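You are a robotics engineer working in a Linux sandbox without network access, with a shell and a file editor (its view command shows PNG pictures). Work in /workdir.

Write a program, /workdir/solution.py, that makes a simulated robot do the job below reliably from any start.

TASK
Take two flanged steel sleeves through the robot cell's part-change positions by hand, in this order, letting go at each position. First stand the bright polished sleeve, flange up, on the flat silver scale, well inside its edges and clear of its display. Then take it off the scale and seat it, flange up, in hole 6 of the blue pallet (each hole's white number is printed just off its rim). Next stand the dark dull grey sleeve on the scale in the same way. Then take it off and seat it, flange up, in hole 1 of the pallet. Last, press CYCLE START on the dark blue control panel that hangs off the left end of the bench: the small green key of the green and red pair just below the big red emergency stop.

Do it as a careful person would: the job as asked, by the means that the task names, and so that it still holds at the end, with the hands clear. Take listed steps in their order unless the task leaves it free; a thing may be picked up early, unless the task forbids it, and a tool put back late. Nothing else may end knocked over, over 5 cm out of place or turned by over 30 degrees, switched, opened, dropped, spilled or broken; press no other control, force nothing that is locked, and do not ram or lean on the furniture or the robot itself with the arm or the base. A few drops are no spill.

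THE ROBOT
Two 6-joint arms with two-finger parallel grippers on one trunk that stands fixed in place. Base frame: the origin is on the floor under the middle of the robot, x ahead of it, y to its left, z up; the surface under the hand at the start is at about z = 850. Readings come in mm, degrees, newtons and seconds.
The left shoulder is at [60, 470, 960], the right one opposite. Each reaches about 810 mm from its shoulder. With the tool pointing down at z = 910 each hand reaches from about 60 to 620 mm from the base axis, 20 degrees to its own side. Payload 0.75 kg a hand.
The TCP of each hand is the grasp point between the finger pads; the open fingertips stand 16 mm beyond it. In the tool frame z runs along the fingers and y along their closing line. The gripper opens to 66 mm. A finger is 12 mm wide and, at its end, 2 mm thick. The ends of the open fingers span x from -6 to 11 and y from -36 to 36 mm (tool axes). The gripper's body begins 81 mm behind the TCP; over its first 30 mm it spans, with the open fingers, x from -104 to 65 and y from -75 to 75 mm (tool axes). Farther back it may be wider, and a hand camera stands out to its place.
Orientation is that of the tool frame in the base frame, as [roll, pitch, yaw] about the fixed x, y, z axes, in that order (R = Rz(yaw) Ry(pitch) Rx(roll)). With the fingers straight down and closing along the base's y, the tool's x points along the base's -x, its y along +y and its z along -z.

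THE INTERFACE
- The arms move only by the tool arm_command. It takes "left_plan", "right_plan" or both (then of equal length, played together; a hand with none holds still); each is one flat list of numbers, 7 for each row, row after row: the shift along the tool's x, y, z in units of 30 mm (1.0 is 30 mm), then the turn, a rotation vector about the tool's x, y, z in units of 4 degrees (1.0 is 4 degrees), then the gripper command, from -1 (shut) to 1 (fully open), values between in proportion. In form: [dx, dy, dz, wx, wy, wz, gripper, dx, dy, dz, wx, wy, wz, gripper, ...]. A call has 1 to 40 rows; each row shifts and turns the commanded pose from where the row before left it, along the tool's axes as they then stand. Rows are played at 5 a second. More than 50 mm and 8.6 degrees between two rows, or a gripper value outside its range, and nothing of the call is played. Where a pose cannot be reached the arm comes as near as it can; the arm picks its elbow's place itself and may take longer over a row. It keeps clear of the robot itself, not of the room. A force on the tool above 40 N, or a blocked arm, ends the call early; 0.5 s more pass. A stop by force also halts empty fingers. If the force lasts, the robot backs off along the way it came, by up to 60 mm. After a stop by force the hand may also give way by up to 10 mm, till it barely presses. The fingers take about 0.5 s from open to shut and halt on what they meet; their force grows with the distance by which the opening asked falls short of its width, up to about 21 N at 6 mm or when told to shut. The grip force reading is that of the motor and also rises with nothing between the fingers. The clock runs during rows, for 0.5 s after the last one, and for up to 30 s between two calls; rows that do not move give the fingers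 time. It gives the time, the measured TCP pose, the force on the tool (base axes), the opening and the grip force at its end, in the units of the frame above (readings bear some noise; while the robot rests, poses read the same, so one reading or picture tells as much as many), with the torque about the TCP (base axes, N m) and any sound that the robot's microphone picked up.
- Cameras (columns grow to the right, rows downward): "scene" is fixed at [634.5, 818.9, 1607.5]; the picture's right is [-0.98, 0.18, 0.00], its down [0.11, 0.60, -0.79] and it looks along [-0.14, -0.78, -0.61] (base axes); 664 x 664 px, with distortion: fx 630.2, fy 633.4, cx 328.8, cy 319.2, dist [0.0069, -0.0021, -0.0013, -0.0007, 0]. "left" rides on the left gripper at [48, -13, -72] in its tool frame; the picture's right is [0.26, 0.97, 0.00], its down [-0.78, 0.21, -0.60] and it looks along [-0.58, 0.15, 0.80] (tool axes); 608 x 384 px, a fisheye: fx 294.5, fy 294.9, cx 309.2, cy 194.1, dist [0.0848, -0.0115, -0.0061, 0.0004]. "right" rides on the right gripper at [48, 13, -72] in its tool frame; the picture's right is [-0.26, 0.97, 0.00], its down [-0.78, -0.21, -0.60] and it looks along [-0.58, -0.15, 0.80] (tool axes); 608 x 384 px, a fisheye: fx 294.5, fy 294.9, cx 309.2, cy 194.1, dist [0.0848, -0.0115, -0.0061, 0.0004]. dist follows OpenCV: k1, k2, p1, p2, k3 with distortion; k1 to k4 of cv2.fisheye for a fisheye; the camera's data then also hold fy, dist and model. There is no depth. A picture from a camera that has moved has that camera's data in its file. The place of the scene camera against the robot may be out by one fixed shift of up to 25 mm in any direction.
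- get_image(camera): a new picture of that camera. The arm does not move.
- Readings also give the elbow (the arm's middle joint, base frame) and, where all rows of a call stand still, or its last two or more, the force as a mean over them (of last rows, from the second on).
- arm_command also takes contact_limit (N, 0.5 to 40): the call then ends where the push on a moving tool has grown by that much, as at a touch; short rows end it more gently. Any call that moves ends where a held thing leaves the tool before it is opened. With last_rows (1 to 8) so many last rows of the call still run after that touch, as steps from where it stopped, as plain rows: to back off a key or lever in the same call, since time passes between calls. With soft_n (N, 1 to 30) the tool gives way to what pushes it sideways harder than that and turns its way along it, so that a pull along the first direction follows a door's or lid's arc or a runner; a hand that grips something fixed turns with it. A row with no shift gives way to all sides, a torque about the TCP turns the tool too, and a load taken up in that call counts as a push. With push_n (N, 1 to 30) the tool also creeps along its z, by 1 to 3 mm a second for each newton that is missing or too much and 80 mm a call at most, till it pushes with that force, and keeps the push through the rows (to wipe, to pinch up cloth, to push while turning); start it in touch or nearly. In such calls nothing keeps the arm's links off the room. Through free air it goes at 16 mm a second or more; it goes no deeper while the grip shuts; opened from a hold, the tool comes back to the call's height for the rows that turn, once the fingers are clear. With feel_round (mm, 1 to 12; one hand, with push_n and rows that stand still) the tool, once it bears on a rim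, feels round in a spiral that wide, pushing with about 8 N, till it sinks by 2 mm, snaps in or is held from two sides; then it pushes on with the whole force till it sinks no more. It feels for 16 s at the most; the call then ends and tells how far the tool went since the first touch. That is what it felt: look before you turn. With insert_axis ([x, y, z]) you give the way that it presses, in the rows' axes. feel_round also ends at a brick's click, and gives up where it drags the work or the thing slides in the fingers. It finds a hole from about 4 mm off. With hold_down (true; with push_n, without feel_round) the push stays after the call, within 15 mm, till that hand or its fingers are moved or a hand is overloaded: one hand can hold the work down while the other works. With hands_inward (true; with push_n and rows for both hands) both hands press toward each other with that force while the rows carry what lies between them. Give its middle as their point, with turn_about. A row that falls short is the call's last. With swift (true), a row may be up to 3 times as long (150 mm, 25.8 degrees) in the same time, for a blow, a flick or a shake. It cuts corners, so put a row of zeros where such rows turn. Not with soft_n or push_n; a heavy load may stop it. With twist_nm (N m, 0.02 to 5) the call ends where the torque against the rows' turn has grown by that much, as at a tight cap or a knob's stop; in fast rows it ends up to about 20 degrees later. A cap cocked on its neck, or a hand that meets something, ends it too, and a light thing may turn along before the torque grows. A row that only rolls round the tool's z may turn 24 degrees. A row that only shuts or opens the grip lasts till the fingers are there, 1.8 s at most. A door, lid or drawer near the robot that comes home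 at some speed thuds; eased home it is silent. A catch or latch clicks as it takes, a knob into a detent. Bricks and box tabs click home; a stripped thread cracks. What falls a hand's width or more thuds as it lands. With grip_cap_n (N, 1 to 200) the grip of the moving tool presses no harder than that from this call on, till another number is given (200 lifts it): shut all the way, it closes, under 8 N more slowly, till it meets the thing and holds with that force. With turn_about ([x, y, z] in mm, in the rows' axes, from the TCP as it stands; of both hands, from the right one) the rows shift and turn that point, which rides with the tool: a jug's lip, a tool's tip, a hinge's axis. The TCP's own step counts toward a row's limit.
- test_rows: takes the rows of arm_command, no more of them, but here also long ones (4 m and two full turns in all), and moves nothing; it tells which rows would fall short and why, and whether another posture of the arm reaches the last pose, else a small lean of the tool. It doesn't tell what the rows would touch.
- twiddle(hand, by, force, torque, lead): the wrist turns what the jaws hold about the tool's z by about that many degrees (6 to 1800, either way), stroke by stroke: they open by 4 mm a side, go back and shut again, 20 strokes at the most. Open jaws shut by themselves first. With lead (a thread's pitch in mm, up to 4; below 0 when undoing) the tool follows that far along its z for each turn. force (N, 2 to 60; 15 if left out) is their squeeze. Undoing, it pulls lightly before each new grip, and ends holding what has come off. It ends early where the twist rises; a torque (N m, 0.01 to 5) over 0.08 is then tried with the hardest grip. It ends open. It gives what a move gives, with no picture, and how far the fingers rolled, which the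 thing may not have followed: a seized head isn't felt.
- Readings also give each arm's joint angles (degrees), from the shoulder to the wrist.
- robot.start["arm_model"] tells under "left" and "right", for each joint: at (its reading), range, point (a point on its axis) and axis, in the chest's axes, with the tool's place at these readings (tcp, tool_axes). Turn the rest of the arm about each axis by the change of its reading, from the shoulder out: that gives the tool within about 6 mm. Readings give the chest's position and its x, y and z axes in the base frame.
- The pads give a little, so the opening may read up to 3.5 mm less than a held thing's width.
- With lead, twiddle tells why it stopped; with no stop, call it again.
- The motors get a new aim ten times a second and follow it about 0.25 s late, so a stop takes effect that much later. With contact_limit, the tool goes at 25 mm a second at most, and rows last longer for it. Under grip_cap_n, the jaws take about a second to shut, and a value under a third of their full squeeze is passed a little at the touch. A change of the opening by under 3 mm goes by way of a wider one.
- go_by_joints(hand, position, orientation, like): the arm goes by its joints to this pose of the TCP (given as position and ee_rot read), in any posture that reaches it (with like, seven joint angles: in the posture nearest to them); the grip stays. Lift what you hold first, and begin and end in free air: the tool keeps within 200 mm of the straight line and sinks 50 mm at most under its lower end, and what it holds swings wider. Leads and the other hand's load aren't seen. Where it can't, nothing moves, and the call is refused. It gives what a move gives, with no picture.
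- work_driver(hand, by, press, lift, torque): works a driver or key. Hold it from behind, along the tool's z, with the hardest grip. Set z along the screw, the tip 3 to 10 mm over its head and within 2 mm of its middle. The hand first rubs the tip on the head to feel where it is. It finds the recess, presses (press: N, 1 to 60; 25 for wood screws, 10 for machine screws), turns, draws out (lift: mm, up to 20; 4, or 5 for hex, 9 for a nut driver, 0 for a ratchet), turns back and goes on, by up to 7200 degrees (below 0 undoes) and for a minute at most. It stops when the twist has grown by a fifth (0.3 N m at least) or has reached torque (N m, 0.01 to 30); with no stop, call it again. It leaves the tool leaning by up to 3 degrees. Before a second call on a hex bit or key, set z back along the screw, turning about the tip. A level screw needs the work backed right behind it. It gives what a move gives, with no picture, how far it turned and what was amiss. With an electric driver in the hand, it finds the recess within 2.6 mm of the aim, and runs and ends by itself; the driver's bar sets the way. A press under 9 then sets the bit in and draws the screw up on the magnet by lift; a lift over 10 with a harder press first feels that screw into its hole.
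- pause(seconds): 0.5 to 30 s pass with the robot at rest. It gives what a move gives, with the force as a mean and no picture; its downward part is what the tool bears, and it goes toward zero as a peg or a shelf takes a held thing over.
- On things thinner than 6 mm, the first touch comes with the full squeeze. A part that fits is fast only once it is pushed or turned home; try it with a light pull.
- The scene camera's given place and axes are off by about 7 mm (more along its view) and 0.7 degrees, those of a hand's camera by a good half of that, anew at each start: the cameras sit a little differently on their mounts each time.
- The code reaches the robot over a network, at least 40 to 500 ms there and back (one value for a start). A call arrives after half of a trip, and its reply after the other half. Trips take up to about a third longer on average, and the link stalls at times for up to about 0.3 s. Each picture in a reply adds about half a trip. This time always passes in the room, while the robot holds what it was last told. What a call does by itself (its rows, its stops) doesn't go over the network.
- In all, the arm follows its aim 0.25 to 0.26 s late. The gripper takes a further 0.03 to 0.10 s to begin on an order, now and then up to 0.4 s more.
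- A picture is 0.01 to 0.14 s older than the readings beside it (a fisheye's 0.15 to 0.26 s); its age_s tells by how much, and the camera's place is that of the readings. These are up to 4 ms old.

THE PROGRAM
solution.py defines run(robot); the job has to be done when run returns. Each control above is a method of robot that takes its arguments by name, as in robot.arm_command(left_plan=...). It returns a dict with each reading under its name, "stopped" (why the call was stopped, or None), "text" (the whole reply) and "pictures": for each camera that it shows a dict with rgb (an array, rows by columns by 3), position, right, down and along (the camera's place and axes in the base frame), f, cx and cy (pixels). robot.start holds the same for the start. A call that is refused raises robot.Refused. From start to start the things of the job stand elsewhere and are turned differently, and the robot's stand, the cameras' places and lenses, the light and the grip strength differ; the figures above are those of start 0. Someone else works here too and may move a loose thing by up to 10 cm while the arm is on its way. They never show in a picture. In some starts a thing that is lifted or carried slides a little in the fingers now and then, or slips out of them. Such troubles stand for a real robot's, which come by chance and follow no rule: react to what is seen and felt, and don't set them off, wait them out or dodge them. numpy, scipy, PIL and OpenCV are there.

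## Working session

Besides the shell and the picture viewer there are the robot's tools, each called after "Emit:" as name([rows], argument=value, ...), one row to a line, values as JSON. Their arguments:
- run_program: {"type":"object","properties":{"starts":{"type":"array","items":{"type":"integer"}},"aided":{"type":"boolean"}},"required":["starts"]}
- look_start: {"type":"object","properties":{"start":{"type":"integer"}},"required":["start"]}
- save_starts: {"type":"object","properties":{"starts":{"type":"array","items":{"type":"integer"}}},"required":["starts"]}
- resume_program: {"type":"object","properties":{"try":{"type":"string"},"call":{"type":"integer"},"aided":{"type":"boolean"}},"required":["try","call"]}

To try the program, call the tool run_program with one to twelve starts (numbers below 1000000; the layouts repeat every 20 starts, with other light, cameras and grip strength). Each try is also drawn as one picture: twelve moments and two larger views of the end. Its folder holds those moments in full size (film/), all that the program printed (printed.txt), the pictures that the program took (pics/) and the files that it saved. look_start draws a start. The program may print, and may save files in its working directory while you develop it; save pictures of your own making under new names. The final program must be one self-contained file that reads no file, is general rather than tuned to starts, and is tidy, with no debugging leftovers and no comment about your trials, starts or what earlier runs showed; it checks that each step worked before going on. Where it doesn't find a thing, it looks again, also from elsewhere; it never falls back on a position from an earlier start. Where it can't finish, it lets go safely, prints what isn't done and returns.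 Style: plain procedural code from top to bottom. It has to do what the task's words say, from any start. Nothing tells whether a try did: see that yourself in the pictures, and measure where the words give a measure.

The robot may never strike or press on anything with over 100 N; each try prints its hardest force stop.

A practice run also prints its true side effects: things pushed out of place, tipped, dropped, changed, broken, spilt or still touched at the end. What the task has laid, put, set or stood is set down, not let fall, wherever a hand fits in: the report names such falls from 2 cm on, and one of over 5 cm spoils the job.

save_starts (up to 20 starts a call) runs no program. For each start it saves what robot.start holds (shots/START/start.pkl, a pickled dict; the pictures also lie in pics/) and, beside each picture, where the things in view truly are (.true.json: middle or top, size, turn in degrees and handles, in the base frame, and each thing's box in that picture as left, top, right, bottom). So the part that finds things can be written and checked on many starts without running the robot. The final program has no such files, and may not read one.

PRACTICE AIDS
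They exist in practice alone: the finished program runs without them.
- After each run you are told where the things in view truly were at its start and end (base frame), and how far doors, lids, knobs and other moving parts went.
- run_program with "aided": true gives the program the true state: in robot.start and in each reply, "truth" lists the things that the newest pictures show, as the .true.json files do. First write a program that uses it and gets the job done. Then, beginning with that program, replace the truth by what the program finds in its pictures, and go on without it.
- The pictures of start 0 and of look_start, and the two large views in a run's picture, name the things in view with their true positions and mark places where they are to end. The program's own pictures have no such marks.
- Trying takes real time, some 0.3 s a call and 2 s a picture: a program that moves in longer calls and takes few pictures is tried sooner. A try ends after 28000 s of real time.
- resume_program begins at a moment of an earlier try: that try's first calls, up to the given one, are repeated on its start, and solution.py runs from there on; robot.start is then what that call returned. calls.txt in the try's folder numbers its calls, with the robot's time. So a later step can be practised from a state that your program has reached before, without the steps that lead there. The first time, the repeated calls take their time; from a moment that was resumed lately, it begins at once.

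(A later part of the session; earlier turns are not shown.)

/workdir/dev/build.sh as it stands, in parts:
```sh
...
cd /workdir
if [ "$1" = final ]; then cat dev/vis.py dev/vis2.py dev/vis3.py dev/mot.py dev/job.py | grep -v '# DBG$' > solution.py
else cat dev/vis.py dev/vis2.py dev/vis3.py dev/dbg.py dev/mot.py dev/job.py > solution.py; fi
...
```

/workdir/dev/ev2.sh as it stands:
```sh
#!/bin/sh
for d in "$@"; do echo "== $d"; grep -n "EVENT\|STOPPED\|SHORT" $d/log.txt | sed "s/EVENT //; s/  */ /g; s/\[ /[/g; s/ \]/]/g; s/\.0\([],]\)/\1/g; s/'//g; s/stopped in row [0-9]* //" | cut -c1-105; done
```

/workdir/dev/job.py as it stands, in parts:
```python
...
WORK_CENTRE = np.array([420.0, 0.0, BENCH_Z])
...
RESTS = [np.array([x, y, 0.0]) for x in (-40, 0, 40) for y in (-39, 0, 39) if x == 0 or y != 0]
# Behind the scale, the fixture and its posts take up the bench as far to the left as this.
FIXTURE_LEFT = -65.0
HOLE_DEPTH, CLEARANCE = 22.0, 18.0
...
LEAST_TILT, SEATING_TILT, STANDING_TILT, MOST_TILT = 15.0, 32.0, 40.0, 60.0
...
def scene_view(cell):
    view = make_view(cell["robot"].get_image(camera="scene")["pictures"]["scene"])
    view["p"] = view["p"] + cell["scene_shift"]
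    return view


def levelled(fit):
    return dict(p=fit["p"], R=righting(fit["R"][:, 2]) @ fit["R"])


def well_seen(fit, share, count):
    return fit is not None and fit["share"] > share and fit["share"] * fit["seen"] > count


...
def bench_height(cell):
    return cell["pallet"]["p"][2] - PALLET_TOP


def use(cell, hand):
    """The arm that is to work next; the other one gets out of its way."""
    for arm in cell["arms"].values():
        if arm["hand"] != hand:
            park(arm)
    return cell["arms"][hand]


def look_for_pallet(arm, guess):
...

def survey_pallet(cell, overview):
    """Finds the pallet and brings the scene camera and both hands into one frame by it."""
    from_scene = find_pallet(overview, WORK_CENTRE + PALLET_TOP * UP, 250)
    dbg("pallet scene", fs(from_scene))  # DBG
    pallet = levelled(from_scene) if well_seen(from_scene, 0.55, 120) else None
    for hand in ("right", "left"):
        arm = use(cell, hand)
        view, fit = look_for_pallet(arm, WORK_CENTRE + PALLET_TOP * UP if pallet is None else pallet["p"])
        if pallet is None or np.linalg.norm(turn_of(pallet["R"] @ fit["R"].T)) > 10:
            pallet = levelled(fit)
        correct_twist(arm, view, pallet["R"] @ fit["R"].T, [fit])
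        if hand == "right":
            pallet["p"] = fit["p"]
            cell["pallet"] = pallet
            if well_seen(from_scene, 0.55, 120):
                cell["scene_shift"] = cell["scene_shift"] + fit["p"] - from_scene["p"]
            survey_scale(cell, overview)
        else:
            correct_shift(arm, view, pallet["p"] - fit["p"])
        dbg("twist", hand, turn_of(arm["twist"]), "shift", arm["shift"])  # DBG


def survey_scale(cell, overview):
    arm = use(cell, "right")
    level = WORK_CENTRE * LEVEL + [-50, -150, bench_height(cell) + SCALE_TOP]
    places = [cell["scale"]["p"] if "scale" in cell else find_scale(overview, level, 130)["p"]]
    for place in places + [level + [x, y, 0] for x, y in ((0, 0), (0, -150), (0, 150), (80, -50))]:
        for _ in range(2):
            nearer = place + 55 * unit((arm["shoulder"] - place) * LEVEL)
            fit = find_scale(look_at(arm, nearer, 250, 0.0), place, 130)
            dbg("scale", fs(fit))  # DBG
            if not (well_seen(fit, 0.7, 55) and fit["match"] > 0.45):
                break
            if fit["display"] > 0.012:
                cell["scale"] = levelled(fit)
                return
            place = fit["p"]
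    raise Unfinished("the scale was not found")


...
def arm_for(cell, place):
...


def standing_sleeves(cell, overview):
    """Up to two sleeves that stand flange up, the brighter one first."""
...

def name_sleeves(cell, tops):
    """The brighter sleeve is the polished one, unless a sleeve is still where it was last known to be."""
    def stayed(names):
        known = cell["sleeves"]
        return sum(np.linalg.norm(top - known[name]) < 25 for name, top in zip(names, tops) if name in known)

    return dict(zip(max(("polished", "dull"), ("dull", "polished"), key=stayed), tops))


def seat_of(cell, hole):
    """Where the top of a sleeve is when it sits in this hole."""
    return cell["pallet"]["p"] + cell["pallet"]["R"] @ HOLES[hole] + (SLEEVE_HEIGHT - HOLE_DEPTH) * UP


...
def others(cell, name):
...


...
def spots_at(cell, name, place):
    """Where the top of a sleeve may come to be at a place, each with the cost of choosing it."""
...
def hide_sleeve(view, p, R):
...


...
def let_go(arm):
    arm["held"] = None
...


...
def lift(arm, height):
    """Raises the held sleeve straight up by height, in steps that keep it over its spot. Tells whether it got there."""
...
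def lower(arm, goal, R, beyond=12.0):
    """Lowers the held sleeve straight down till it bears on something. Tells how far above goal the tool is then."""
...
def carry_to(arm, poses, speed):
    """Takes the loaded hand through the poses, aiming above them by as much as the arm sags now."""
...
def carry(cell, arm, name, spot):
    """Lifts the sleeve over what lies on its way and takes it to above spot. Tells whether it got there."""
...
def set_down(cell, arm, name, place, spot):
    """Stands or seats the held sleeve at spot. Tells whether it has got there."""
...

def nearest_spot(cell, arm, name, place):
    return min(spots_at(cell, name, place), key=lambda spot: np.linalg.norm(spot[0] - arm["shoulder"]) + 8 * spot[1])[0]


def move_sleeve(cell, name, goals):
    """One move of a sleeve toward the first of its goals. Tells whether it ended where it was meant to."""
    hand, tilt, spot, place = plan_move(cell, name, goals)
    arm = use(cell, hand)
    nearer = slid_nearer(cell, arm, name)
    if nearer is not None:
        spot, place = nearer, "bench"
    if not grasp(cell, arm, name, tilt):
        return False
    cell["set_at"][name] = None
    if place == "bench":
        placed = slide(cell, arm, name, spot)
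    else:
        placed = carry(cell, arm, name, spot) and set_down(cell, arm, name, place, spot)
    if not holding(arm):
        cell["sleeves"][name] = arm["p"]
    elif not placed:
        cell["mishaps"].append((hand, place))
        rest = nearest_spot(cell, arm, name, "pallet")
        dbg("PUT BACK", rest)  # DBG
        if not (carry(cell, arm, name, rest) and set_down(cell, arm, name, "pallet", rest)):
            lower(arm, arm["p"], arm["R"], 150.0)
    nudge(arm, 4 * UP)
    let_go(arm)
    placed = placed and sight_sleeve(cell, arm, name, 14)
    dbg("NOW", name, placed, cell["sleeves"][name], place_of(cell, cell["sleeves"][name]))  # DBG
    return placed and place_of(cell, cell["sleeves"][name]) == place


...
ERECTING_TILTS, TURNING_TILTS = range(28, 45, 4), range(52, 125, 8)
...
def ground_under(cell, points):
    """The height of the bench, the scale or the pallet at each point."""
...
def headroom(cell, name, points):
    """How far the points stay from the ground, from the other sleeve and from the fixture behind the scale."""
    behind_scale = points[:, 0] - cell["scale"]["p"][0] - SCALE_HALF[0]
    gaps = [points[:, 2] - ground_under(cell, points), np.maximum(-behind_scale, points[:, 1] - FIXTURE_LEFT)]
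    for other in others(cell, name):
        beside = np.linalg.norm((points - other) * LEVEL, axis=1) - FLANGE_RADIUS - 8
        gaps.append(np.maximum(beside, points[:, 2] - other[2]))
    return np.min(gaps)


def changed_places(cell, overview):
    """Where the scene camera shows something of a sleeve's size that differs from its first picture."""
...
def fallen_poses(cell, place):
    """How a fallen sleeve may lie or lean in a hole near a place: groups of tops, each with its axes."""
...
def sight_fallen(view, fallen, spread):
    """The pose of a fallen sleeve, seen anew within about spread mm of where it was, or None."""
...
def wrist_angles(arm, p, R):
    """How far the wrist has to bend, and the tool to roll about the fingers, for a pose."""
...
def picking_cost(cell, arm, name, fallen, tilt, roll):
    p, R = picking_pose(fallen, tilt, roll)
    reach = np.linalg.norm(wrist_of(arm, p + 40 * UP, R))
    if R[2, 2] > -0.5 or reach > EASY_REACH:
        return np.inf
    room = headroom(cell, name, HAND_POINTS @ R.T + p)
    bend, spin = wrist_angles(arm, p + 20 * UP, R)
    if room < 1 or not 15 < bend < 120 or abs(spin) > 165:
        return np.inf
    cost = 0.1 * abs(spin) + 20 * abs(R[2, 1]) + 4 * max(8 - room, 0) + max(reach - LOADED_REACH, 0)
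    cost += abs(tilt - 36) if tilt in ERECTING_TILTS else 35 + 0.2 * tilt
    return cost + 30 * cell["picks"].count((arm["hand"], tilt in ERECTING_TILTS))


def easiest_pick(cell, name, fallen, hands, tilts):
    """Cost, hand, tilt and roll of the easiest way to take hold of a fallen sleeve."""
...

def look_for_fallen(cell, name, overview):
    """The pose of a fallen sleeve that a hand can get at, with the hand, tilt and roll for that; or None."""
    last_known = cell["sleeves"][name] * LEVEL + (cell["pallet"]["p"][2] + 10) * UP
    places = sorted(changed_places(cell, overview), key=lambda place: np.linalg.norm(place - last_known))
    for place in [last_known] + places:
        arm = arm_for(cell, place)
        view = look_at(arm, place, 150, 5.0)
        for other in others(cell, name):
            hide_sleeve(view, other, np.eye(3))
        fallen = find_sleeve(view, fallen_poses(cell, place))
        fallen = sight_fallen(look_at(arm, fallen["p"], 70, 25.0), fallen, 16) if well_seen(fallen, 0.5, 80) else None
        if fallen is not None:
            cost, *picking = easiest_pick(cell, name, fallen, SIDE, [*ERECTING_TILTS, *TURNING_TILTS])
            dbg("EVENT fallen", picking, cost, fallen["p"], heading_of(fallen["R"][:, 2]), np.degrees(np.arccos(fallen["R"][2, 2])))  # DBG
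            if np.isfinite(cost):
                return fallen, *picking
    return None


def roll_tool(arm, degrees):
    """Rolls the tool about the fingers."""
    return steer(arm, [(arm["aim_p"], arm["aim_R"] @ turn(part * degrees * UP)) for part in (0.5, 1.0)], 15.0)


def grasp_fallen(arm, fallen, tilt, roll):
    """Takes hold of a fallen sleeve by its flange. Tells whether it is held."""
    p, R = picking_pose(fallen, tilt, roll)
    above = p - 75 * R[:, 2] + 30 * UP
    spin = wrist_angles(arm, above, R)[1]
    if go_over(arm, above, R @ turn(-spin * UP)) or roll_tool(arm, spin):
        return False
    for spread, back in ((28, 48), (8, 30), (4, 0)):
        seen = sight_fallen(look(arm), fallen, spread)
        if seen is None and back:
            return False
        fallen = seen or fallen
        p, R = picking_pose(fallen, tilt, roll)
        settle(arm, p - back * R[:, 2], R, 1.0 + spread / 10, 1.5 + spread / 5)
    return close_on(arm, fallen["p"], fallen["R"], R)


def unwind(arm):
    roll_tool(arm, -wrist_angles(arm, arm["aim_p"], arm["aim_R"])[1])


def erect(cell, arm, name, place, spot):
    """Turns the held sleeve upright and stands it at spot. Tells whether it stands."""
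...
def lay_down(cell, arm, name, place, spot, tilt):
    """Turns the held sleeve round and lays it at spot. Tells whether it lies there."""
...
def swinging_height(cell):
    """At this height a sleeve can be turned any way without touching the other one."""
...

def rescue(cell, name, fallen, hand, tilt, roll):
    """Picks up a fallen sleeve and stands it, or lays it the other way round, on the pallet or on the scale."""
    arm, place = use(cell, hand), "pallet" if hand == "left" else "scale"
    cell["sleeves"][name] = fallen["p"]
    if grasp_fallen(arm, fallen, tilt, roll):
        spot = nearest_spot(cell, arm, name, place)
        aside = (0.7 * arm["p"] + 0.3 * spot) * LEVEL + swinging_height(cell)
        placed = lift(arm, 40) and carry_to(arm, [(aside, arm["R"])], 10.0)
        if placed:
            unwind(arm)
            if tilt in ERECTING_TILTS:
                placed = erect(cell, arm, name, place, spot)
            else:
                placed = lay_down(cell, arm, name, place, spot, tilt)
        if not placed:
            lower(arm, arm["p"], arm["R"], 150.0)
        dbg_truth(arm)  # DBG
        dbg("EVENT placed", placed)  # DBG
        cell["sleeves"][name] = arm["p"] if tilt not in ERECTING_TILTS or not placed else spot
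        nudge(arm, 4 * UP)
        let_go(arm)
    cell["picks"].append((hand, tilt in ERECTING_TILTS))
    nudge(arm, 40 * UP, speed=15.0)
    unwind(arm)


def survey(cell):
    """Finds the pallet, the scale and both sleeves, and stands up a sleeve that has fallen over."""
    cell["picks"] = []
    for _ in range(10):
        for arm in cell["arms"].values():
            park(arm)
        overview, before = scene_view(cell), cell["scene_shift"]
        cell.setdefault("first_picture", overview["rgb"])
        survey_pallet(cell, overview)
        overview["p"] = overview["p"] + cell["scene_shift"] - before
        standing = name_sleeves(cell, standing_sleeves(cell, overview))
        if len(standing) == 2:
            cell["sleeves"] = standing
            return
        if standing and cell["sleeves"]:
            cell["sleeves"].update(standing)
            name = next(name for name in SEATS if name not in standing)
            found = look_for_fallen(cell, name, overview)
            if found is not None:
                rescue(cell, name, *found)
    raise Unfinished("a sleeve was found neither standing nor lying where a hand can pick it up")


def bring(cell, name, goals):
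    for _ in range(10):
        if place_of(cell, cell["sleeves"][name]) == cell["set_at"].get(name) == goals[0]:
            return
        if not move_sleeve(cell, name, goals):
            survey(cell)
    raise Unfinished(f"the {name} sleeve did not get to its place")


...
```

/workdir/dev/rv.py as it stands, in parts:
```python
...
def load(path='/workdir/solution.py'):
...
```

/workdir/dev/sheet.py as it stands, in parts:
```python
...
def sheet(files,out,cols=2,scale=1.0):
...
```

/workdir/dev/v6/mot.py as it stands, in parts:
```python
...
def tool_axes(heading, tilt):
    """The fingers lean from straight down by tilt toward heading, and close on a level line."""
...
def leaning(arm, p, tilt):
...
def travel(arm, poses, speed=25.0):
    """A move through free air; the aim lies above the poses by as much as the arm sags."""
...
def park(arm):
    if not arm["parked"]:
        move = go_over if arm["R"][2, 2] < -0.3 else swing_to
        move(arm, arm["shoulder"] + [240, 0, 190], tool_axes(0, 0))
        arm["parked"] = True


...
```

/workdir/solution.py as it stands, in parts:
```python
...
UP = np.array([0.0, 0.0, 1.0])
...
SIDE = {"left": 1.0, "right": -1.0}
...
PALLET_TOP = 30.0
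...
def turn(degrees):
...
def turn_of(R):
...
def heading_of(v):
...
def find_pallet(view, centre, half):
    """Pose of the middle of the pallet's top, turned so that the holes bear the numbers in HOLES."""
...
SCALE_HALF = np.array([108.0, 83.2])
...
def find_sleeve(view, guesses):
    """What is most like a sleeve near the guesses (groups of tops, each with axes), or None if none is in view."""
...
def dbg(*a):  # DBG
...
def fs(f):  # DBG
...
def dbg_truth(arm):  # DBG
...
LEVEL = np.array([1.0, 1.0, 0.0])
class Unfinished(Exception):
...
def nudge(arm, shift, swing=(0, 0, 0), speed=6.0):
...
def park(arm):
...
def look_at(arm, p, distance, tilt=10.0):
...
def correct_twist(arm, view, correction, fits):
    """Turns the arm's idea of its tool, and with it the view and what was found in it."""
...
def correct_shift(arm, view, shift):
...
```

```bash
cd /workdir && python3 - <<'E'
s=open('dev/job.py').read()
def rep(a,b,n=1):
    global s
    assert s.count(a)==n,(a,s.count(a)); s=s.replace(a,b)
def between(a,b,new):
    global s
    i=s.index(a); j=s.index(b,i); s=s[:i]+new+s[j:]
between('def survey_pallet(','def survey_scale(','''def survey_pallet(cell, overview):
    """Finds the pallet and the scale, and brings both hands and the scene camera into one frame by the pallet.

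    The frame is that of the right hand's first sight of the pallet. From then on the scene camera keeps it."""
    from_scene = find_pallet(overview, WORK_CENTRE + PALLET_TOP * UP, 250)
    dbg("pallet scene", fs(from_scene))  # DBG
    in_scene = well_seen(from_scene, 0.55, 120)
    pallet = levelled(from_scene) if in_scene else cell.get("pallet")
    for hand in ("right", "left"):
        arm = use(cell, hand)
        view, fit = look_for_pallet(arm, WORK_CENTRE + PALLET_TOP * UP if pallet is None else pallet["p"])
        if pallet is None or np.linalg.norm(turn_of(pallet["R"] @ fit["R"].T)) > 10:
            pallet = levelled(fit)
        correct_twist(arm, view, pallet["R"] @ fit["R"].T, [fit])
        if "pallet" not in cell:
            pallet["p"] = fit["p"]
            if in_scene:
                cell["scene_shift"] = fit["p"] - from_scene["p"]
                overview["p"] = overview["p"] + cell["scene_shift"]
        correct_shift(arm, view, pallet["p"] - fit["p"])
        cell["pallet"] = pallet
        if hand == "right":
            survey_scale(cell, overview)
        dbg("twist", hand, turn_of(arm["twist"]), "shift", arm["shift"])  # DBG


''')
between('def name_sleeves(','def seat_of(','''def name_sleeves(tops, known):
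    """Of two sleeves the first, brighter one is the polished one, unless one is still where it was known to be."""
    def stayed(names):
        return sum(np.linalg.norm(top - known[name]) < 25 for name, top in zip(names, tops) if name in known)

    return dict(zip(max(("polished", "dull"), ("dull", "polished"), key=stayed), tops))


''')
between('def survey(cell)','def bring(','''def survey(cell):
    """Finds the pallet, the scale and both sleeves, and stands up a sleeve that has fallen over."""
    known, cell["picks"] = dict(cell["sleeves"]), []
    for _ in range(8):
        for arm in cell["arms"].values():
            park(arm)
        overview = scene_view(cell)
        cell.setdefault("first_picture", overview["rgb"])
        survey_pallet(cell, overview)
        tops = standing_sleeves(cell, overview)
        if len(tops) == 2:
            cell["sleeves"] = name_sleeves(tops, known)
            return
        if tops and known:
            standing, name = sorted(known, key=lambda name: np.linalg.norm(tops[0] - known[name]))
            cell["sleeves"][standing] = tops[0]
            found = look_for_fallen(cell, name, overview)
            if found is not None:
                rescue(cell, name, *found)
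    raise Unfinished("a sleeve was found neither standing nor lying where a hand can pick it up")


''')
between('def nearest_spot(','def move_sleeve(','''def resting_spot(cell, arm, name, places):
    """The first of the places that has room for a sleeve, and a good spot on it near the arm."""
    place = next(place for place in places if spots_at(cell, name, place))
    costs = [(np.linalg.norm(spot - arm["shoulder"]) + 8 * cost, spot) for spot, cost in spots_at(cell, name, place)]
    return place, min(costs, key=lambda entry: entry[0])[1]


''')
rep('''        rest = nearest_spot(cell, arm, name, "pallet")
        dbg("PUT BACK", rest)  # DBG
        if not (carry(cell, arm, name, rest) and set_down(cell, arm, name, "pallet", rest)):''','''        haven, rest = resting_spot(cell, arm, name, ("pallet", "scale"))
        dbg("PUT BACK", rest)  # DBG
        if not (carry(cell, arm, name, rest) and set_down(cell, arm, name, haven, rest)):''')
rep('''    behind_scale = points[:, 0] - cell["scale"]["p"][0] - SCALE_HALF[0]
    gaps = [points[:, 2] - ground_under(cell, points), np.maximum(-behind_scale, points[:, 1] - FIXTURE_LEFT)]
''','''    behind_scale = points[:, 0] - cell["scale"]["p"][0] - SCALE_HALF[0]
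    over_fixture = points[:, 2] - bench_height(cell) - FIXTURE_HEIGHT - FIXTURE_RISE * behind_scale
    gaps = [points[:, 2] - ground_under(cell, points),
            np.max([-behind_scale, points[:, 1] - FIXTURE_LEFT, over_fixture], 0)]
''')
rep('''# Behind the scale, the fixture and its posts take up the bench as far to the left as this.
FIXTURE_LEFT = -65.0''','''# The fixture stands behind the scale: how far left it goes, its height in front, and how its posts rise to the back.
FIXTURE_LEFT, FIXTURE_HEIGHT, FIXTURE_RISE = -65.0, 120.0, 0.4''')
rep('''    bend, spin = wrist_angles(arm, p + 20 * UP, R)
    if room < 1 or not 15 < bend < 120 or abs(spin) > 165:
        return np.inf
    cost = 0.1 * abs(spin) +''','''    bends, spins = np.abs([wrist_angles(arm, p + rise * UP, R) for rise in (0, 90)]).T
    if room < 1 or bends.min() < 15 or bends.max() > 121 or spins.max() > 163:
        return np.inf
    cost = 0.1 * spins.max() +''')
between('def look_for_fallen(','def roll_tool(','''def look_for_fallen(cell, name, overview):
    """The pose of a fallen sleeve that a hand can get at, with the hand, tilt and roll for that; or None."""
    last_known = cell["sleeves"][name] * LEVEL + (cell["pallet"]["p"][2] + 10) * UP
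    fits = []
    for place in [last_known] + changed_places(cell, overview):
        view = look_at(arm_for(cell, place), place, 150, 5.0)
        for other in others(cell, name):
            hide_sleeve(view, other, np.eye(3))
        fits.append(find_sleeve(view, fallen_poses(cell, place)))
        if well_seen(fits[-1], 0.62, 150):
            break
    for fit in sorted((fit for fit in fits if well_seen(fit, 0.5, 80)), key=lambda fit: -fit["match"]):
        fallen = sight_fallen(look_at(arm_for(cell, fit["p"]), fit["p"], 70, 25.0), fit, 16)
        if fallen is not None:
            cost, *picking = easiest_pick(cell, name, fallen, SIDE, [*ERECTING_TILTS, *TURNING_TILTS])
            dbg("EVENT fallen", picking, cost, fallen["p"], heading_of(fallen["R"][:, 2]), np.degrees(np.arccos(fallen["R"][2, 2])))  # DBG
            if np.isfinite(cost):
                return fallen, *picking
    return None


''')
rep("        if seen is None and back:\n","        if seen is None and back > 40:\n")
between('def rescue(','def survey(cell)','''def rescue(cell, name, fallen, hand, tilt, roll):
    """Picks up a fallen sleeve and stands it, or lays it the other way round, on the pallet or on the scale."""
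    arm = use(cell, hand)
    cell["sleeves"][name] = fallen["p"]
    if grasp_fallen(arm, fallen, tilt, roll):
        place, spot = resting_spot(cell, arm, name, ("pallet", "scale") if hand == "left" else ("scale", "pallet"))
        aside = (0.7 * arm["p"] + 0.3 * spot) * LEVEL + swinging_height(cell)
        placed = lift(arm, 40) and carry_to(arm, [(aside, arm["R"] @ turn(-0.3 * spin_of(arm) * UP))], 10.0)
        if placed:
            roll_tool(arm, -spin_of(arm))
            if tilt in ERECTING_TILTS:
                placed = erect(cell, arm, name, place, spot)
            else:
                placed = lay_down(cell, arm, name, place, spot, tilt)
        if not placed:
            lower(arm, arm["p"], arm["R"], 150.0)
        dbg_truth(arm)  # DBG
        dbg("EVENT placed", placed)  # DBG
        cell["sleeves"][name] = spot if placed else arm["p"]
        nudge(arm, 4 * UP)
        let_go(arm)
    cell["picks"].append((hand, tilt in ERECTING_TILTS))
    roll_tool(arm, -spin_of(arm))


''')
rep('''def unwind(arm):
    roll_tool(arm, -wrist_angles(arm, arm["aim_p"], arm["aim_R"])[1])
''','''def spin_of(arm):
    return wrist_angles(arm, arm["aim_p"], arm["aim_R"])[1]
''')
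open('dev/job.py','w').write(s)
E
sh dev/build.sh && cat dev/exp12.py >> solution.py; grep -n "def scene_view" -A4 dev/job.py
```

```text
21:def scene_view(cell):
22-    view = make_view(cell["robot"].get_image(camera="scene")["pictures"]["scene"])
23-    view["p"] = view["p"] + cell["scene_shift"]
24-    return view
25-
```

```bash
cd /workdir && grep -n "pallet scene" runs/034_start221/log.txt | cut -c1-90 | head -8; python3 - <<'E'
import sys,cv2,glob; sys.path.insert(0,'dev')
from sheet import sheet
F=sorted(glob.glob('runs/034_start221/pics/*scene.png'),key=lambda f:int(f.split('/')[-1].split('_')[0])); print([f[-13:-10] for f in F][:16])
sheet([F[1],F[9],F[10],F[11]],'dev/z.png',4,0.5)
E
```

```text
1:pallet scene [349.2  47.2 886.3] [ 0.6 -0.3  0.1] sh 1.00 n 276
39:pallet scene [340.3  51.1 882. ] [ 0.4 -0.4  0.1] sh 0.94 n 276
105:pallet scene [340.7  52.2 879.3] [ 0.5 -0.4  0.1] sh 1.00 n 276
140:pallet scene [320.8  56.3 881.7] [ 0.4 -0.4  0.1] sh 1.00 n 276
208:pallet scene [225.4 158.9 851.9] [ -1.3  -4.6 179.2] sh 0.19 n 306
284:pallet scene [301.1  62.  882.6] [ 0.4 -0.4  0.1] sh 1.00 n 276
330:pallet scene [278.1  96.2 880.3] [ 0.5 -0.4  0.1] sh 1.00 n 276
391:pallet scene [278.2  96.1 880.1] [ 0.5 -0.4  0.1] sh 1.00 n 276
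['000', '001', '064', '065', '172', '184', '209', '239', '240', '340', '350', '469', '480', '504', '546', '547']
```

View /workdir/dev/z.png

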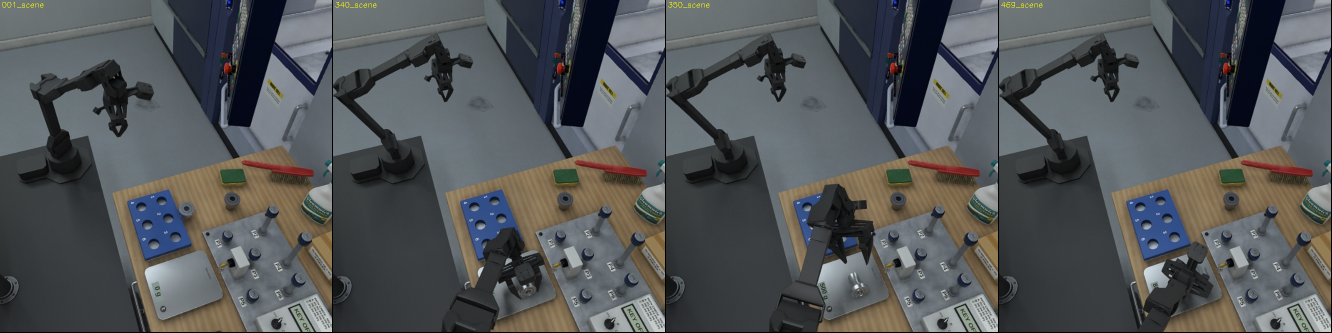

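```bash
cd /workdir && python3 - <<'E'
import pickle,numpy as np,json
np.set_printoptions(suppress=True,precision=0,linewidth=200)
C=pickle.load(open('runs/034_start221/calls.pkl','rb'))
print(json.load(open('runs/034_start221/pics/000_left.json'))['position'])
prev=None;n=0
for c in C:
    if prev is not None and prev['hand']!=c['hand'] and n<8: print(prev['hand'],prev['line'],prev['p'],prev['aim'],np.array(prev['q'])); n+=1
    prev=c
for c in C:
    if 203<=c['line']<=208: print(c['line'],c['p'],c['aim'],np.array(c['q']))
E
```

```text
[224.8, 213.0, 1297.0]
right 6 [ 304. -470. 1156.] [ 300. -470. 1159.] [  0. -18.   0.  90.  -0. 110.  -0.]
left 37 [ 303.  472. 1155.] [ 300.  470. 1159.] [ -2. -17.   0.  90.   2. 110.   4.]
right 44 [ 303. -469. 1156.] [ 300. -470. 1159.] [  0. -18.   0.  90.   0. 110.  -0.]
left 59 [ 302.  471. 1154.] [ 300.  470. 1159.] [ -1. -18.   0.  91.   1. 109.   4.]
right 61 [ 304. -468. 1156.] [ 300. -470. 1159.] [  0. -18.   0.  90.   0. 110.  -0.]
left 66 [ 300.  469. 1155.] [ 300.  470. 1159.] [ -0. -19.   0.  91.   1. 109.   5.]
right 110 [ 303. -470. 1155.] [ 300. -470. 1159.] [  0. -18.   0.  90.  -0. 110.  -0.]
left 117 [ 305.  471. 1154.] [ 300.  470. 1159.] [ -1. -18.   0.  91.   1. 109.   4.]
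205 [ 369. -225.  898.] [ 365. -223.  898.] [ 52.  31.   0.  86. -27.  94. 148.]
205 [ 369. -225.  898.] [ 365. -223.  898.] [ 52.  31.   0.  86. -27.  94. 148.]
205 [ 364. -220.  913.] [ 363. -216.  929.] [ 53.  31.   0.  83. -27.  98. 146.]
205 [ 360. -185.  990.] [ 359. -183.  996.] [ 55.  31.   0.  67. -27. 112. 141.]
205 [ 360. -182. 1025.] [ 359. -183. 1036.] [ 56.  31.   0.  61. -29. 118. 138.]
205 [ 361. -182. 1029.] [ 359. -183. 1036.] [ 56.  31.   0.  60. -29. 119.  69.]
205 [ 361. -182. 1030.] [ 359. -183. 1036.] [ 56.  31.   0.  60. -29. 119.   1.]
205 [ 360. -182. 1070.] [ 343. -208. 1159.] [ 56.  31.   0.  52. -32. 126.  -4.]
208 [ 409.  -90. 1055.] [ 406.  -93. 1068.] [48. 24.  0. 58. -0. 86.  3.]
208 [ 409.  -90. 1055.] [ 406.  -93. 1068.] [48. 24.  0. 58. -0. 86.  3.]
```

```bash
cd /workdir && python3 - <<'E'
s=open('dev/job.py').read()
a='''    cell["picks"].append((hand, tilt in ERECTING_TILTS))
    roll_tool(arm, -spin_of(arm))
'''
assert a in s
s=s.replace(a,a+'''    travel(arm, [(arm["p"] + 15 * UP, leaning(arm, arm["p"], LEAST_TILT))], 15.0)
''')
open('dev/job.py','w').write(s)
s=open('dev/mot.py').read()
a='''        move = go_over if arm["R"][2, 2] < -0.3 else swing_to
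        move(arm, arm["shoulder"] + [240, 0, 190], tool_axes(0, 0))
'''
assert a in s
s=s.replace(a,'''        for move in (go_over, go_over, swing_to) if arm["R"][2, 2] < -0.3 else (swing_to, swing_to):
            if not move(arm, arm["shoulder"] + [240, 0, 190], tool_axes(0, 0)):
                break
''')
open('dev/mot.py','w').write(s)
E
sh dev/build.sh && cat dev/exp12.py >> solution.py
```

```text
(no output)
```

Emit:
run_program(starts=[208,213,221,234], aided=true)

```text
start 208: the program ran to its end; ended at 1856 s after 992 calls; force stops 0; side effects: none; picture: runs/035_start208/film.png
truly, at the start (base frame, mm): polished sleeve middle [428.0, 177.0, 881.0], turned 76.0 degrees; bench scale pan top [418.0, -254.0, 868.0], turned -90.0 degrees; pallet nest 6 top [350.0, -102.0, 858.0], turned -90.0 degrees; dull sleeve middle [618.0, -24.0, 881.0], turned 148.0 degrees; pallet nest 1 top [430.0, 54.0, 858.0], turned -90.0 degrees; cycle start key middle [830.0, 374.0, 1118.0], slid to -0.0 (shut 0.0, open 2.0); bench scale tare button middle [314.0, -309.0, 869.0], slid to -0.0 (shut 0.0, open 2.0); path clear button middle [590.0, -488.0, 916.0], slid to -0.0 (shut 0.0, open 4.0); bench scale middle [400.0, -254.0, 859.0], turned -90.0 degrees; path selector middle [605.0, -435.0, 919.0], turned to 40.0 degrees (shut 0.0, open 120.0); fixture key middle [537.0, -240.0, 941.0], turned -90.0 degrees; touch pad five middle [585.0, -340.0, 911.0], slid to -0.0 (shut 0.0, open 5.0); plain spare fixture key middle [521.0, -240.0, 909.0], turned to 0.0 degrees (shut 0.0, open 80.0)
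truly, at the end (base frame, mm): polished sleeve middle [434.0, -249.0, 899.0], turned 107.0 degrees; bench scale pan top [418.0, -254.0, 868.0], turned -90.0 degrees; pallet nest 6 top [350.0, -102.0, 858.0], turned -90.0 degrees; dull sleeve middle [618.0, -24.0, 881.0], turned 148.0 degrees; pallet nest 1 top [430.0, 54.0, 858.0], turned -90.0 degrees; cycle start key middle [830.0, 374.0, 1118.0], slid to -0.0 (shut 0.0, open 2.0); bench scale tare button middle [314.0, -309.0, 869.0], slid to -0.0 (shut 0.0, open 2.0); path clear button middle [590.0, -488.0, 916.0], slid to -0.0 (shut 0.0, open 4.0); bench scale middle [400.0, -254.0, 859.0], turned -90.0 degrees; path selector middle [605.0, -435.0, 919.0], turned to 40.0 degrees (shut 0.0, open 120.0); fixture key middle [537.0, -240.0, 941.0], turned -90.0 degrees; fixture key ring middle [521.0, -240.0, 930.0], turned to 0.0 degrees (shut 0.0, open 360.0); touch pad five middle [585.0, -340.0, 911.0], slid to -0.0 (shut 0.0, open 5.0); plain spare fixture key middle [521.0, -240.0, 909.0], turned to 0.0 degrees (shut 0.0, open 80.0); touch pad three middle [635.0, -240.0, 961.0], slid to -0.0 (shut 0.0, open 5.0); touch pad six middle [705.0, -360.0, 991.0], slid to -0.0 (shut 0.0, open 5.0)
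truly, parts that move: cycle start key slides from 0 (shut) to 2 (open) mm: -0 at the start, -0 to -0 on the way, -0 at the end; bench scale tare button slides from 0 (shut) to 2 (open) mm: -0 at the start, -0 to -0 on the way, -0 at the end; path clear button slides from 0 (shut) to 4 (open) mm: -0 at the start, -0 to -0 on the way, -0 at the end; path selector turns from 0 (shut) to 120 (open) degrees: 40 at the start, 40 to 40 on the way, 40 at the end; touch pad five slides from 0 (shut) to 5 (open) mm: -0 at the start, -0 to -0 on the way, -0 at the end; plain spare fixture key turns from 0 (shut) to 80 (open) degrees: 0 at the start, 0 to 0 on the way, 0 at the end; touch pad one slides from 0 (shut) to 5 (open) mm: -0 at the start, -0 to -0 on the way, -0 at the end; touch pad three slides from 0 (shut) to 5 (open) mm: -0 at the start, -0 to -0 on the way, -0 at the end

start 213: the program ran to its end; ended at 576 s after 311 calls; force stops 0; side effects: none; picture: runs/035_start213/film.png
truly, at the start (base frame, mm): polished sleeve middle [451.0, 168.0, 881.0], turned -34.0 degrees; bench scale pan top [368.0, -149.0, 868.0], turned -90.0 degrees; pallet nest 6 top [300.0, 3.0, 858.0], turned -90.0 degrees; dull sleeve middle [504.0, 81.0, 881.0], turned -107.0 degrees; pallet nest 1 top [380.0, 159.0, 858.0], turned -90.0 degrees; cycle start key middle [780.0, 374.0, 1118.0], slid to -0.0 (shut 0.0, open 2.0); path clear button middle [540.0, -488.0, 916.0], slid to -0.0 (shut 0.0, open 4.0); path selector middle [555.0, -435.0, 919.0], turned to 40.0 degrees (shut 0.0, open 120.0); fixture key middle [487.0, -240.0, 941.0], turned -90.0 degrees; touch pad five middle [535.0, -340.0, 911.0], slid to -0.0 (shut 0.0, open 5.0); fixture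 key ring middle [471.0, -240.0, 930.0], turned to 0.0 degrees (shut 0.0, open 360.0); fixture key switch middle [501.0, -240.0, 941.0], turned to -0.0 degrees (shut 0.0, open 90.0); plain spare fixture key middle [471.0, -240.0, 909.0], turned to 0.0 degrees (shut 0.0, open 80.0); parts pallet middle [340.0, 81.0, 865.0], turned -90.0 degrees; bench scale tare button middle [264.0, -204.0, 869.0], slid to -0.0 (shut 0.0, open 2.0); touch pad six middle [655.0, -360.0, 991.0], slid to -0.0 (shut 0.0, open 5.0)
truly, at the end (base frame, mm): polished sleeve middle [344.0, 72.0, 911.0], turned 79.0 degrees; bench scale pan top [368.0, -149.0, 868.0], turned -90.0 degrees; pallet nest 6 top [300.0, 3.0, 858.0], turned -90.0 degrees; dull sleeve middle [504.0, 81.0, 881.0], turned -107.0 degrees; pallet nest 1 top [380.0, 159.0, 858.0], turned -90.0 degrees; cycle start key middle [780.0, 374.0, 1118.0], slid to -0.0 (shut 0.0, open 2.0); path clear button middle [540.0, -488.0, 916.0], slid to -0.0 (shut 0.0, open 4.0); path selector middle [555.0, -435.0, 919.0], turned to 40.0 degrees (shut 0.0, open 120.0); fixture key middle [487.0, -240.0, 941.0], turned -90.0 degrees; touch pad five middle [535.0, -340.0, 911.0], slid to -0.0 (shut 0.0, open 5.0); fixture key switch middle [501.0, -240.0, 941.0], turned to -0.0 degrees (shut 0.0, open 90.0); plain spare fixture key middle [471.0, -240.0, 909.0], turned to 0.0 degrees (shut 0.0, open 80.0); bench scale tare button middle [264.0, -204.0, 869.0], slid to -0.0 (shut 0.0, open 2.0); touch pad six middle [655.0, -360.0, 991.0], slid to -0.0 (shut 0.0, open 5.0); touch pad three middle [585.0, -240.0, 961.0], slid to -0.0 (shut 0.0, open 5.0); bench scale middle [350.0, -149.0, 859.0], turned -90.0 degrees
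truly, parts that move: cycle start key slides from 0 (shut) to 2 (open) mm: -0 at the start, -0 to -0 on the way, -0 at the end; path clear button slides from 0 (shut) to 4 (open) mm: -0 at the start, -0 to -0 on the way, -0 at the end; path selector turns from 0 (shut) to 120 (open) degrees: 40 at the start, 40 to 40 on the way, 40 at the end; touch pad five slides from 0 (shut) to 5 (open) mm: -0 at the start, -0 to -0 on the way, -0 at the end; fixture key ring turns from 0 (shut) to 360 (open) degrees: 0 at the start, 0 to 0 on the way, 0 at the end; fixture key switch turns from 0 (shut) to 90 (open) degrees: -0 at the start, -0 to -0 on the way, -0 at the end; plain spare fixture key turns from 0 (shut) to 80 (open) degrees: 0 at the start, 0 to 0 on the way, 0 at the end; bench scale tare button slides from 0 (shut) to 2 (open) mm: -0 at the start, -0 to -0 on the way, -0 at the end

start 221: the program ran to its end; ended at 573 s after 301 calls; force stops 0; side effects: none; picture: runs/035_start221/film.png
truly, at the start (base frame, mm): polished sleeve middle [450.0, 53.0, 881.0], turned 16.0 degrees; bench scale pan top [368.0, -176.0, 868.0], turned -90.0 degrees; pallet nest 6 top [300.0, -24.0, 858.0], turned -90.0 degrees; dull sleeve middle [626.0, 37.0, 881.0], turned -142.0 degrees; pallet nest 1 top [380.0, 132.0, 858.0], turned -90.0 degrees; cycle start key middle [780.0, 424.0, 1118.0], slid to -0.0 (shut 0.0, open 2.0); path clear button middle [540.0, -438.0, 916.0], slid to -0.0 (shut 0.0, open 4.0); path selector middle [555.0, -385.0, 919.0], turned to 40.0 degrees (shut 0.0, open 120.0); bench scale tare button middle [264.0, -231.0, 869.0], slid to -0.0 (shut 0.0, open 2.0); touch pad five middle [535.0, -290.0, 911.0],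 slid to -0.0 (shut 0.0, open 5.0); fixture key middle [487.0, -190.0, 941.0], turned -90.0 degrees; fixture key ring middle [471.0, -190.0, 930.0], turned to 0.0 degrees (shut 0.0, open 360.0); parts pallet middle [340.0, 54.0, 865.0], turned -90.0 degrees; fixture key switch middle [501.0, -190.0, 941.0], turned to -0.0 degrees (shut 0.0, open 90.0); plain spare fixture key middle [471.0, -190.0, 909.0], turned to 0.0 degrees (shut 0.0, open 80.0); bench scale middle [350.0, -176.0, 859.0], turned -90.0 degrees
truly, at the end (base frame, mm): polished sleeve middle [344.0, 87.0, 911.0], turned 95.0 degrees; bench scale pan top [368.0, -176.0, 868.0], turned -90.0 degrees; pallet nest 6 top [300.0, -24.0, 858.0], turned -90.0 degrees; dull sleeve middle [626.0, 37.0, 881.0], turned -142.0 degrees; path clear button middle [540.0, -438.0, 916.0], slid to -0.0 (shut 0.0, open 4.0); path selector middle [555.0, -385.0, 919.0], turned to 40.0 degrees (shut 0.0, open 120.0); bench scale tare button middle [264.0, -231.0, 869.0], slid to -0.0 (shut 0.0, open 2.0); touch pad five middle [535.0, -290.0, 911.0], slid to -0.0 (shut 0.0, open 5.0); fixture key middle [487.0, -190.0, 941.0], turned -90.0 degrees; fixture key ring middle [471.0, -190.0, 930.0], turned to 0.0 degrees (shut 0.0, open 360.0); fixture key switch middle [501.0, -190.0, 941.0], turned to -0.0 degrees (shut 0.0, open 90.0); plain spare fixture key middle [471.0, -190.0, 909.0], turned to 0.0 degrees (shut 0.0, open 80.0); bench scale middle [350.0, -176.0, 859.0], turned -90.0 degrees; touch pad six middle [655.0, -310.0, 991.0], slid to -0.0 (shut 0.0, open 5.0); control emergency stop middle [745.0, 421.0, 1192.0], slid to 0.0 (shut 0.0, open 6.0); touch pad three middle [585.0, -190.0, 961.0], slid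 to -0.0 (shut 0.0, open 5.0)
truly, parts that move: cycle start key slides from 0 (shut) to 2 (open) mm: -0 at the start, -0 to -0 on the way, -0 at the end; path clear button slides from 0 (shut) to 4 (open) mm: -0 at the start, -0 to -0 on the way, -0 at the end; path selector turns from 0 (shut) to 120 (open) degrees: 40 at the start, 40 to 40 on the way, 40 at the end; bench scale tare button slides from 0 (shut) to 2 (open) mm: -0 at the start, -0 to -0 on the way, -0 at the end; touch pad five slides from 0 (shut) to 5 (open) mm: -0 at the start, -0 to -0 on the way, -0 at the end; fixture key ring turns from 0 (shut) to 360 (open) degrees: 0 at the start, 0 to 0 on the way, 0 at the end; fixture key switch turns from 0 (shut) to 90 (open) degrees: -0 at the start, -0 to -0 on the way, -0 at the end; plain spare fixture key turns from 0 (shut) to 80 (open) degrees: 0 at the start, 0 to 0 on the way, 0 at the end

start 234: the program ran to its end; ended at 1219 s after 591 calls; force stops 0; side effects: done is still touched; picture: runs/035_start234/film.png
truly, at the start (base frame, mm): polished sleeve middle [380.0, 197.0, 889.0], turned -90.0 degrees; bench scale pan top [368.0, -111.0, 868.0], turned -90.0 degrees; pallet nest 6 top [300.0, 41.0, 858.0], turned -90.0 degrees; dull sleeve middle [561.0, 39.0, 881.0], turned 179.0 degrees; pallet nest 1 top [380.0, 197.0, 858.0], turned -90.0 degrees; cycle start key middle [780.0, 424.0, 1118.0], slid to -0.0 (shut 0.0, open 2.0); path clear button middle [540.0, -438.0, 916.0], slid to -0.0 (shut 0.0, open 4.0); path selector middle [555.0, -385.0, 919.0], turned to 40.0 degrees (shut 0.0, open 120.0); touch pad five middle [535.0, -290.0, 911.0], slid to -0.0 (shut 0.0, open 5.0); parts pallet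 middle [340.0, 119.0, 865.0], turned -90.0 degrees; fixture key middle [487.0, -190.0, 941.0], turned -90.0 degrees; fixture key ring middle [471.0, -190.0, 930.0], turned to 0.0 degrees (shut 0.0, open 360.0); fixture key switch middle [501.0, -190.0, 941.0], turned to -0.0 degrees (shut 0.0, open 90.0); plain spare fixture key middle [471.0, -190.0, 909.0], turned to 0.0 degrees (shut 0.0, open 80.0); bench scale tare button middle [264.0, -166.0, 869.0], slid to -0.0 (shut 0.0, open 2.0); touch pad six middle [655.0, -310.0, 991.0], slid to -0.0 (shut 0.0, open 5.0)
truly, at the end (base frame, mm): polished sleeve middle [161.0, 91.0, 849.0], turned -96.0 degrees; bench scale pan top [368.0, -111.0, 868.0], turned -90.0 degrees; pallet nest 6 top [300.0, 41.0, 858.0], turned -90.0 degrees; dull sleeve middle [561.0, 39.0, 881.0], turned 179.0 degrees; pallet nest 1 top [380.0, 197.0, 858.0], turned -90.0 degrees; cycle start key middle [780.0, 424.0, 1118.0], slid to -0.0 (shut 0.0, open 2.0); path clear button middle [540.0, -438.0, 916.0], slid to -0.0 (shut 0.0, open 4.0); path selector middle [555.0, -385.0, 919.0], turned to 40.0 degrees (shut 0.0, open 120.0); touch pad five middle [535.0, -290.0, 911.0], slid to -0.0 (shut 0.0, open 5.0); fixture key middle [487.0, -190.0, 941.0], turned -90.0 degrees; fixture key switch middle [501.0, -190.0, 941.0], turned to -0.0 degrees (shut 0.0, open 90.0); plain spare fixture key middle [471.0, -190.0, 909.0], turned to 0.0 degrees (shut 0.0, open 80.0); bench scale tare button middle [264.0, -166.0, 869.0], slid to -0.0 (shut 0.0, open 2.0); touch pad six middle [655.0, -310.0, 991.0], slid to -0.0 (shut 0.0, open 5.0); touch pad three middle [585.0, -190.0, 961.0], slid to -0.0 (shut 0.0, open 5.0)
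truly, parts that move: cycle start key slides from 0 (shut) to 2 (open) mm: -0 at the start, -0 to -0 on the way, -0 at the end; path clear button slides from 0 (shut) to 4 (open) mm: -0 at the start, -0 to -0 on the way, -0 at the end; path selector turns from 0 (shut) to 120 (open) degrees: 40 at the start, 40 to 40 on the way, 40 at the end; touch pad five slides from 0 (shut) to 5 (open) mm: -0 at the start, -0 to -0 on the way, -0 at the end; fixture key ring turns from 0 (shut) to 360 (open) degrees: 0 at the start, 0 to 0 on the way, 0 at the end; fixture key switch turns from 0 (shut) to 90 (open) degrees: -0 at the start, -0 to -0 on the way, -0 at the end; plain spare fixture key turns from 0 (shut) to 80 (open) degrees: 0 at the start, 0 to 0 on the way, 0 at the end; bench scale tare button slides from 0 (shut) to 2 (open) mm: -0 at the start, -0 to -0 on the way, -0 at the end
a sleeve was found neither standing nor lying where a hand can pick it up
```

```bash
cd /workdir; ls -ld --time-style=full-iso runs/03[1-5]* | awk '{print $7,$9}' | cut -c1-8,19- | tr '\n' ';'; echo; sh dev/ev2.sh runs/035_* | sed 's/, (d, [^)]*)//' | cut -c1-100
```

```text
04:40:21 runs/031_start5006;04:53:31 runs/031_start5012;04:44:59 runs/031_start5014;05:14:53 runs/032_start5014;05:31:14 runs/033_start5014;06:24:22 runs/034_start208;07:03:41 runs/034_start213;06:52:45 runs/034_start221;05:55:22 runs/034_start230;07:53:01 runs/035_start208;07:24:14 runs/035_start213;07:23:55 runs/035_start221;07:46:03 runs/035_start234;
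== runs/035_start208
38:truth dropped [(p, [358, -36, 896], 61)]
68:fallen [right, 44, 12] 22.49 [373.8 -64.2 906.9] -58.41 61.57
111: true [(p, [416, -243, 899], 2)] tool tilt 45.72 open 55.10
112:placed False
129:truth after [(p, [416, -244, 899], 0)]
148:truth dropped [(p, [422, -253, 892], 76)]
178:fallen [right, 84, 0] 56.07 [441.3 -232.7 895.1] 53.34 75.03
200:laying 64.39 90
213: true [(p, [417, -257, 891], 76)] tool tilt 8.16 open 55.60
214:placed True
244:fallen [right, 36, 0] 6.49 [414.9 -230.3 891.4] 90.11 75.52
278: true [(p, [436, -249, 899], 1)] tool tilt 36.33 open 56.00
279:placed True
296:truth after [(p, [436, -250, 899], 0)]
315:truth dropped [(p, [411, -208, 892], 76)]
341:fallen [right, 92, 0] 55.91 [442.1 -202.7 893.8] 16.66 76.34
362:laying 66.86 90
375: true [(p, [417, -255, 891], 76)] tool tilt 16.35 open 54.80
376:placed True
405:fallen [right, 36, 0] 4.80 [414.2 -228.3 890.4] 91.77 74.33
445: true [(p, [440, -243, 903], 18)] tool tilt 38.12 open 55.80
446:placed False
463:truth after [(p, [448, -238, 899], 0)]
482:truth dropped [(p, [425, -197, 892], 76)]
507:fallen [right, 92, 0] 54.48 [454.1 -187.2 894.2] 27.69 76.72
529:laying 66.85 90
542: true [(p, [418, -256, 892], 76)] tool tilt 16.32 open 54.50
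543:placed True
572:fallen [right, 36, 0] 4.80 [412.5 -228.2 890.3] 92.14 74.06
608: true [(p, [434, -248, 899], 1)] tool tilt 33.43 open 55.50
609:placed True
626:truth after [(p, [434, -249, 899], 0)]
== runs/035_start213
38:truth dropped [(p, [279, 12, 911], 0)]
55:truth after [(p, [279, 12, 911], 0)]
73:truth dropped [(p, [364, 13, 911], 0)]
91:truth after [(p, [364, 13, 911], 0)]
109:truth dropped [(p, [285, 80, 896], 60)]
136:fallen [left, 36, 0] 9.44 [260.8 73.7 910.1] -172.89 60.14
176: true [(p, [345, 118, 911], 0)] tool tilt 37.75 open 56.10
177:placed True
195:truth after [(p, [345, 118, 911], 0)]
213:truth dropped [(p, [344, 72, 911], 0)]
230:truth after [(p, [344, 72, 911], 0)]
== runs/035_start221
61:truth dropped [(p, [357, -12, 911], 0)]
78:truth after [(p, [357, -12, 911], 0)]
96:truth dropped [(p, [354, 8, 911], 0)]
113:truth after [(p, [354, 8, 911], 0)]
132:truth dropped [(p, [293, 40, 896], 60)]
158:fallen [left, 44, 12] 43.63 [280.9 11.3 912.3] -116.82 58.52
197: true [(p, [342, 91, 912], 5)] tool tilt 45.27 open 55.60
198:placed True
215:truth after [(p, [344, 87, 911], 0)]
== runs/035_start234
37:truth dropped [(p, [161, 90, 849], 91)]
79:fallen [left, 44, 324] 18.24 [423.3 128.7 903.3] 0.18 53.88
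118:fallen [left, 28, 0] inf [187.3 94.5 849.1] -6.82 90.93
224:fallen [left, 44, 318] 49.57 [422. 130.5 904.7] 0.14 53.74
260:fallen [left, 52, 324] 55.53 [421.8 130.3 905.1] 0.12 53.84
337:truth failed [(p, [161, 91, 849], 91)]
```

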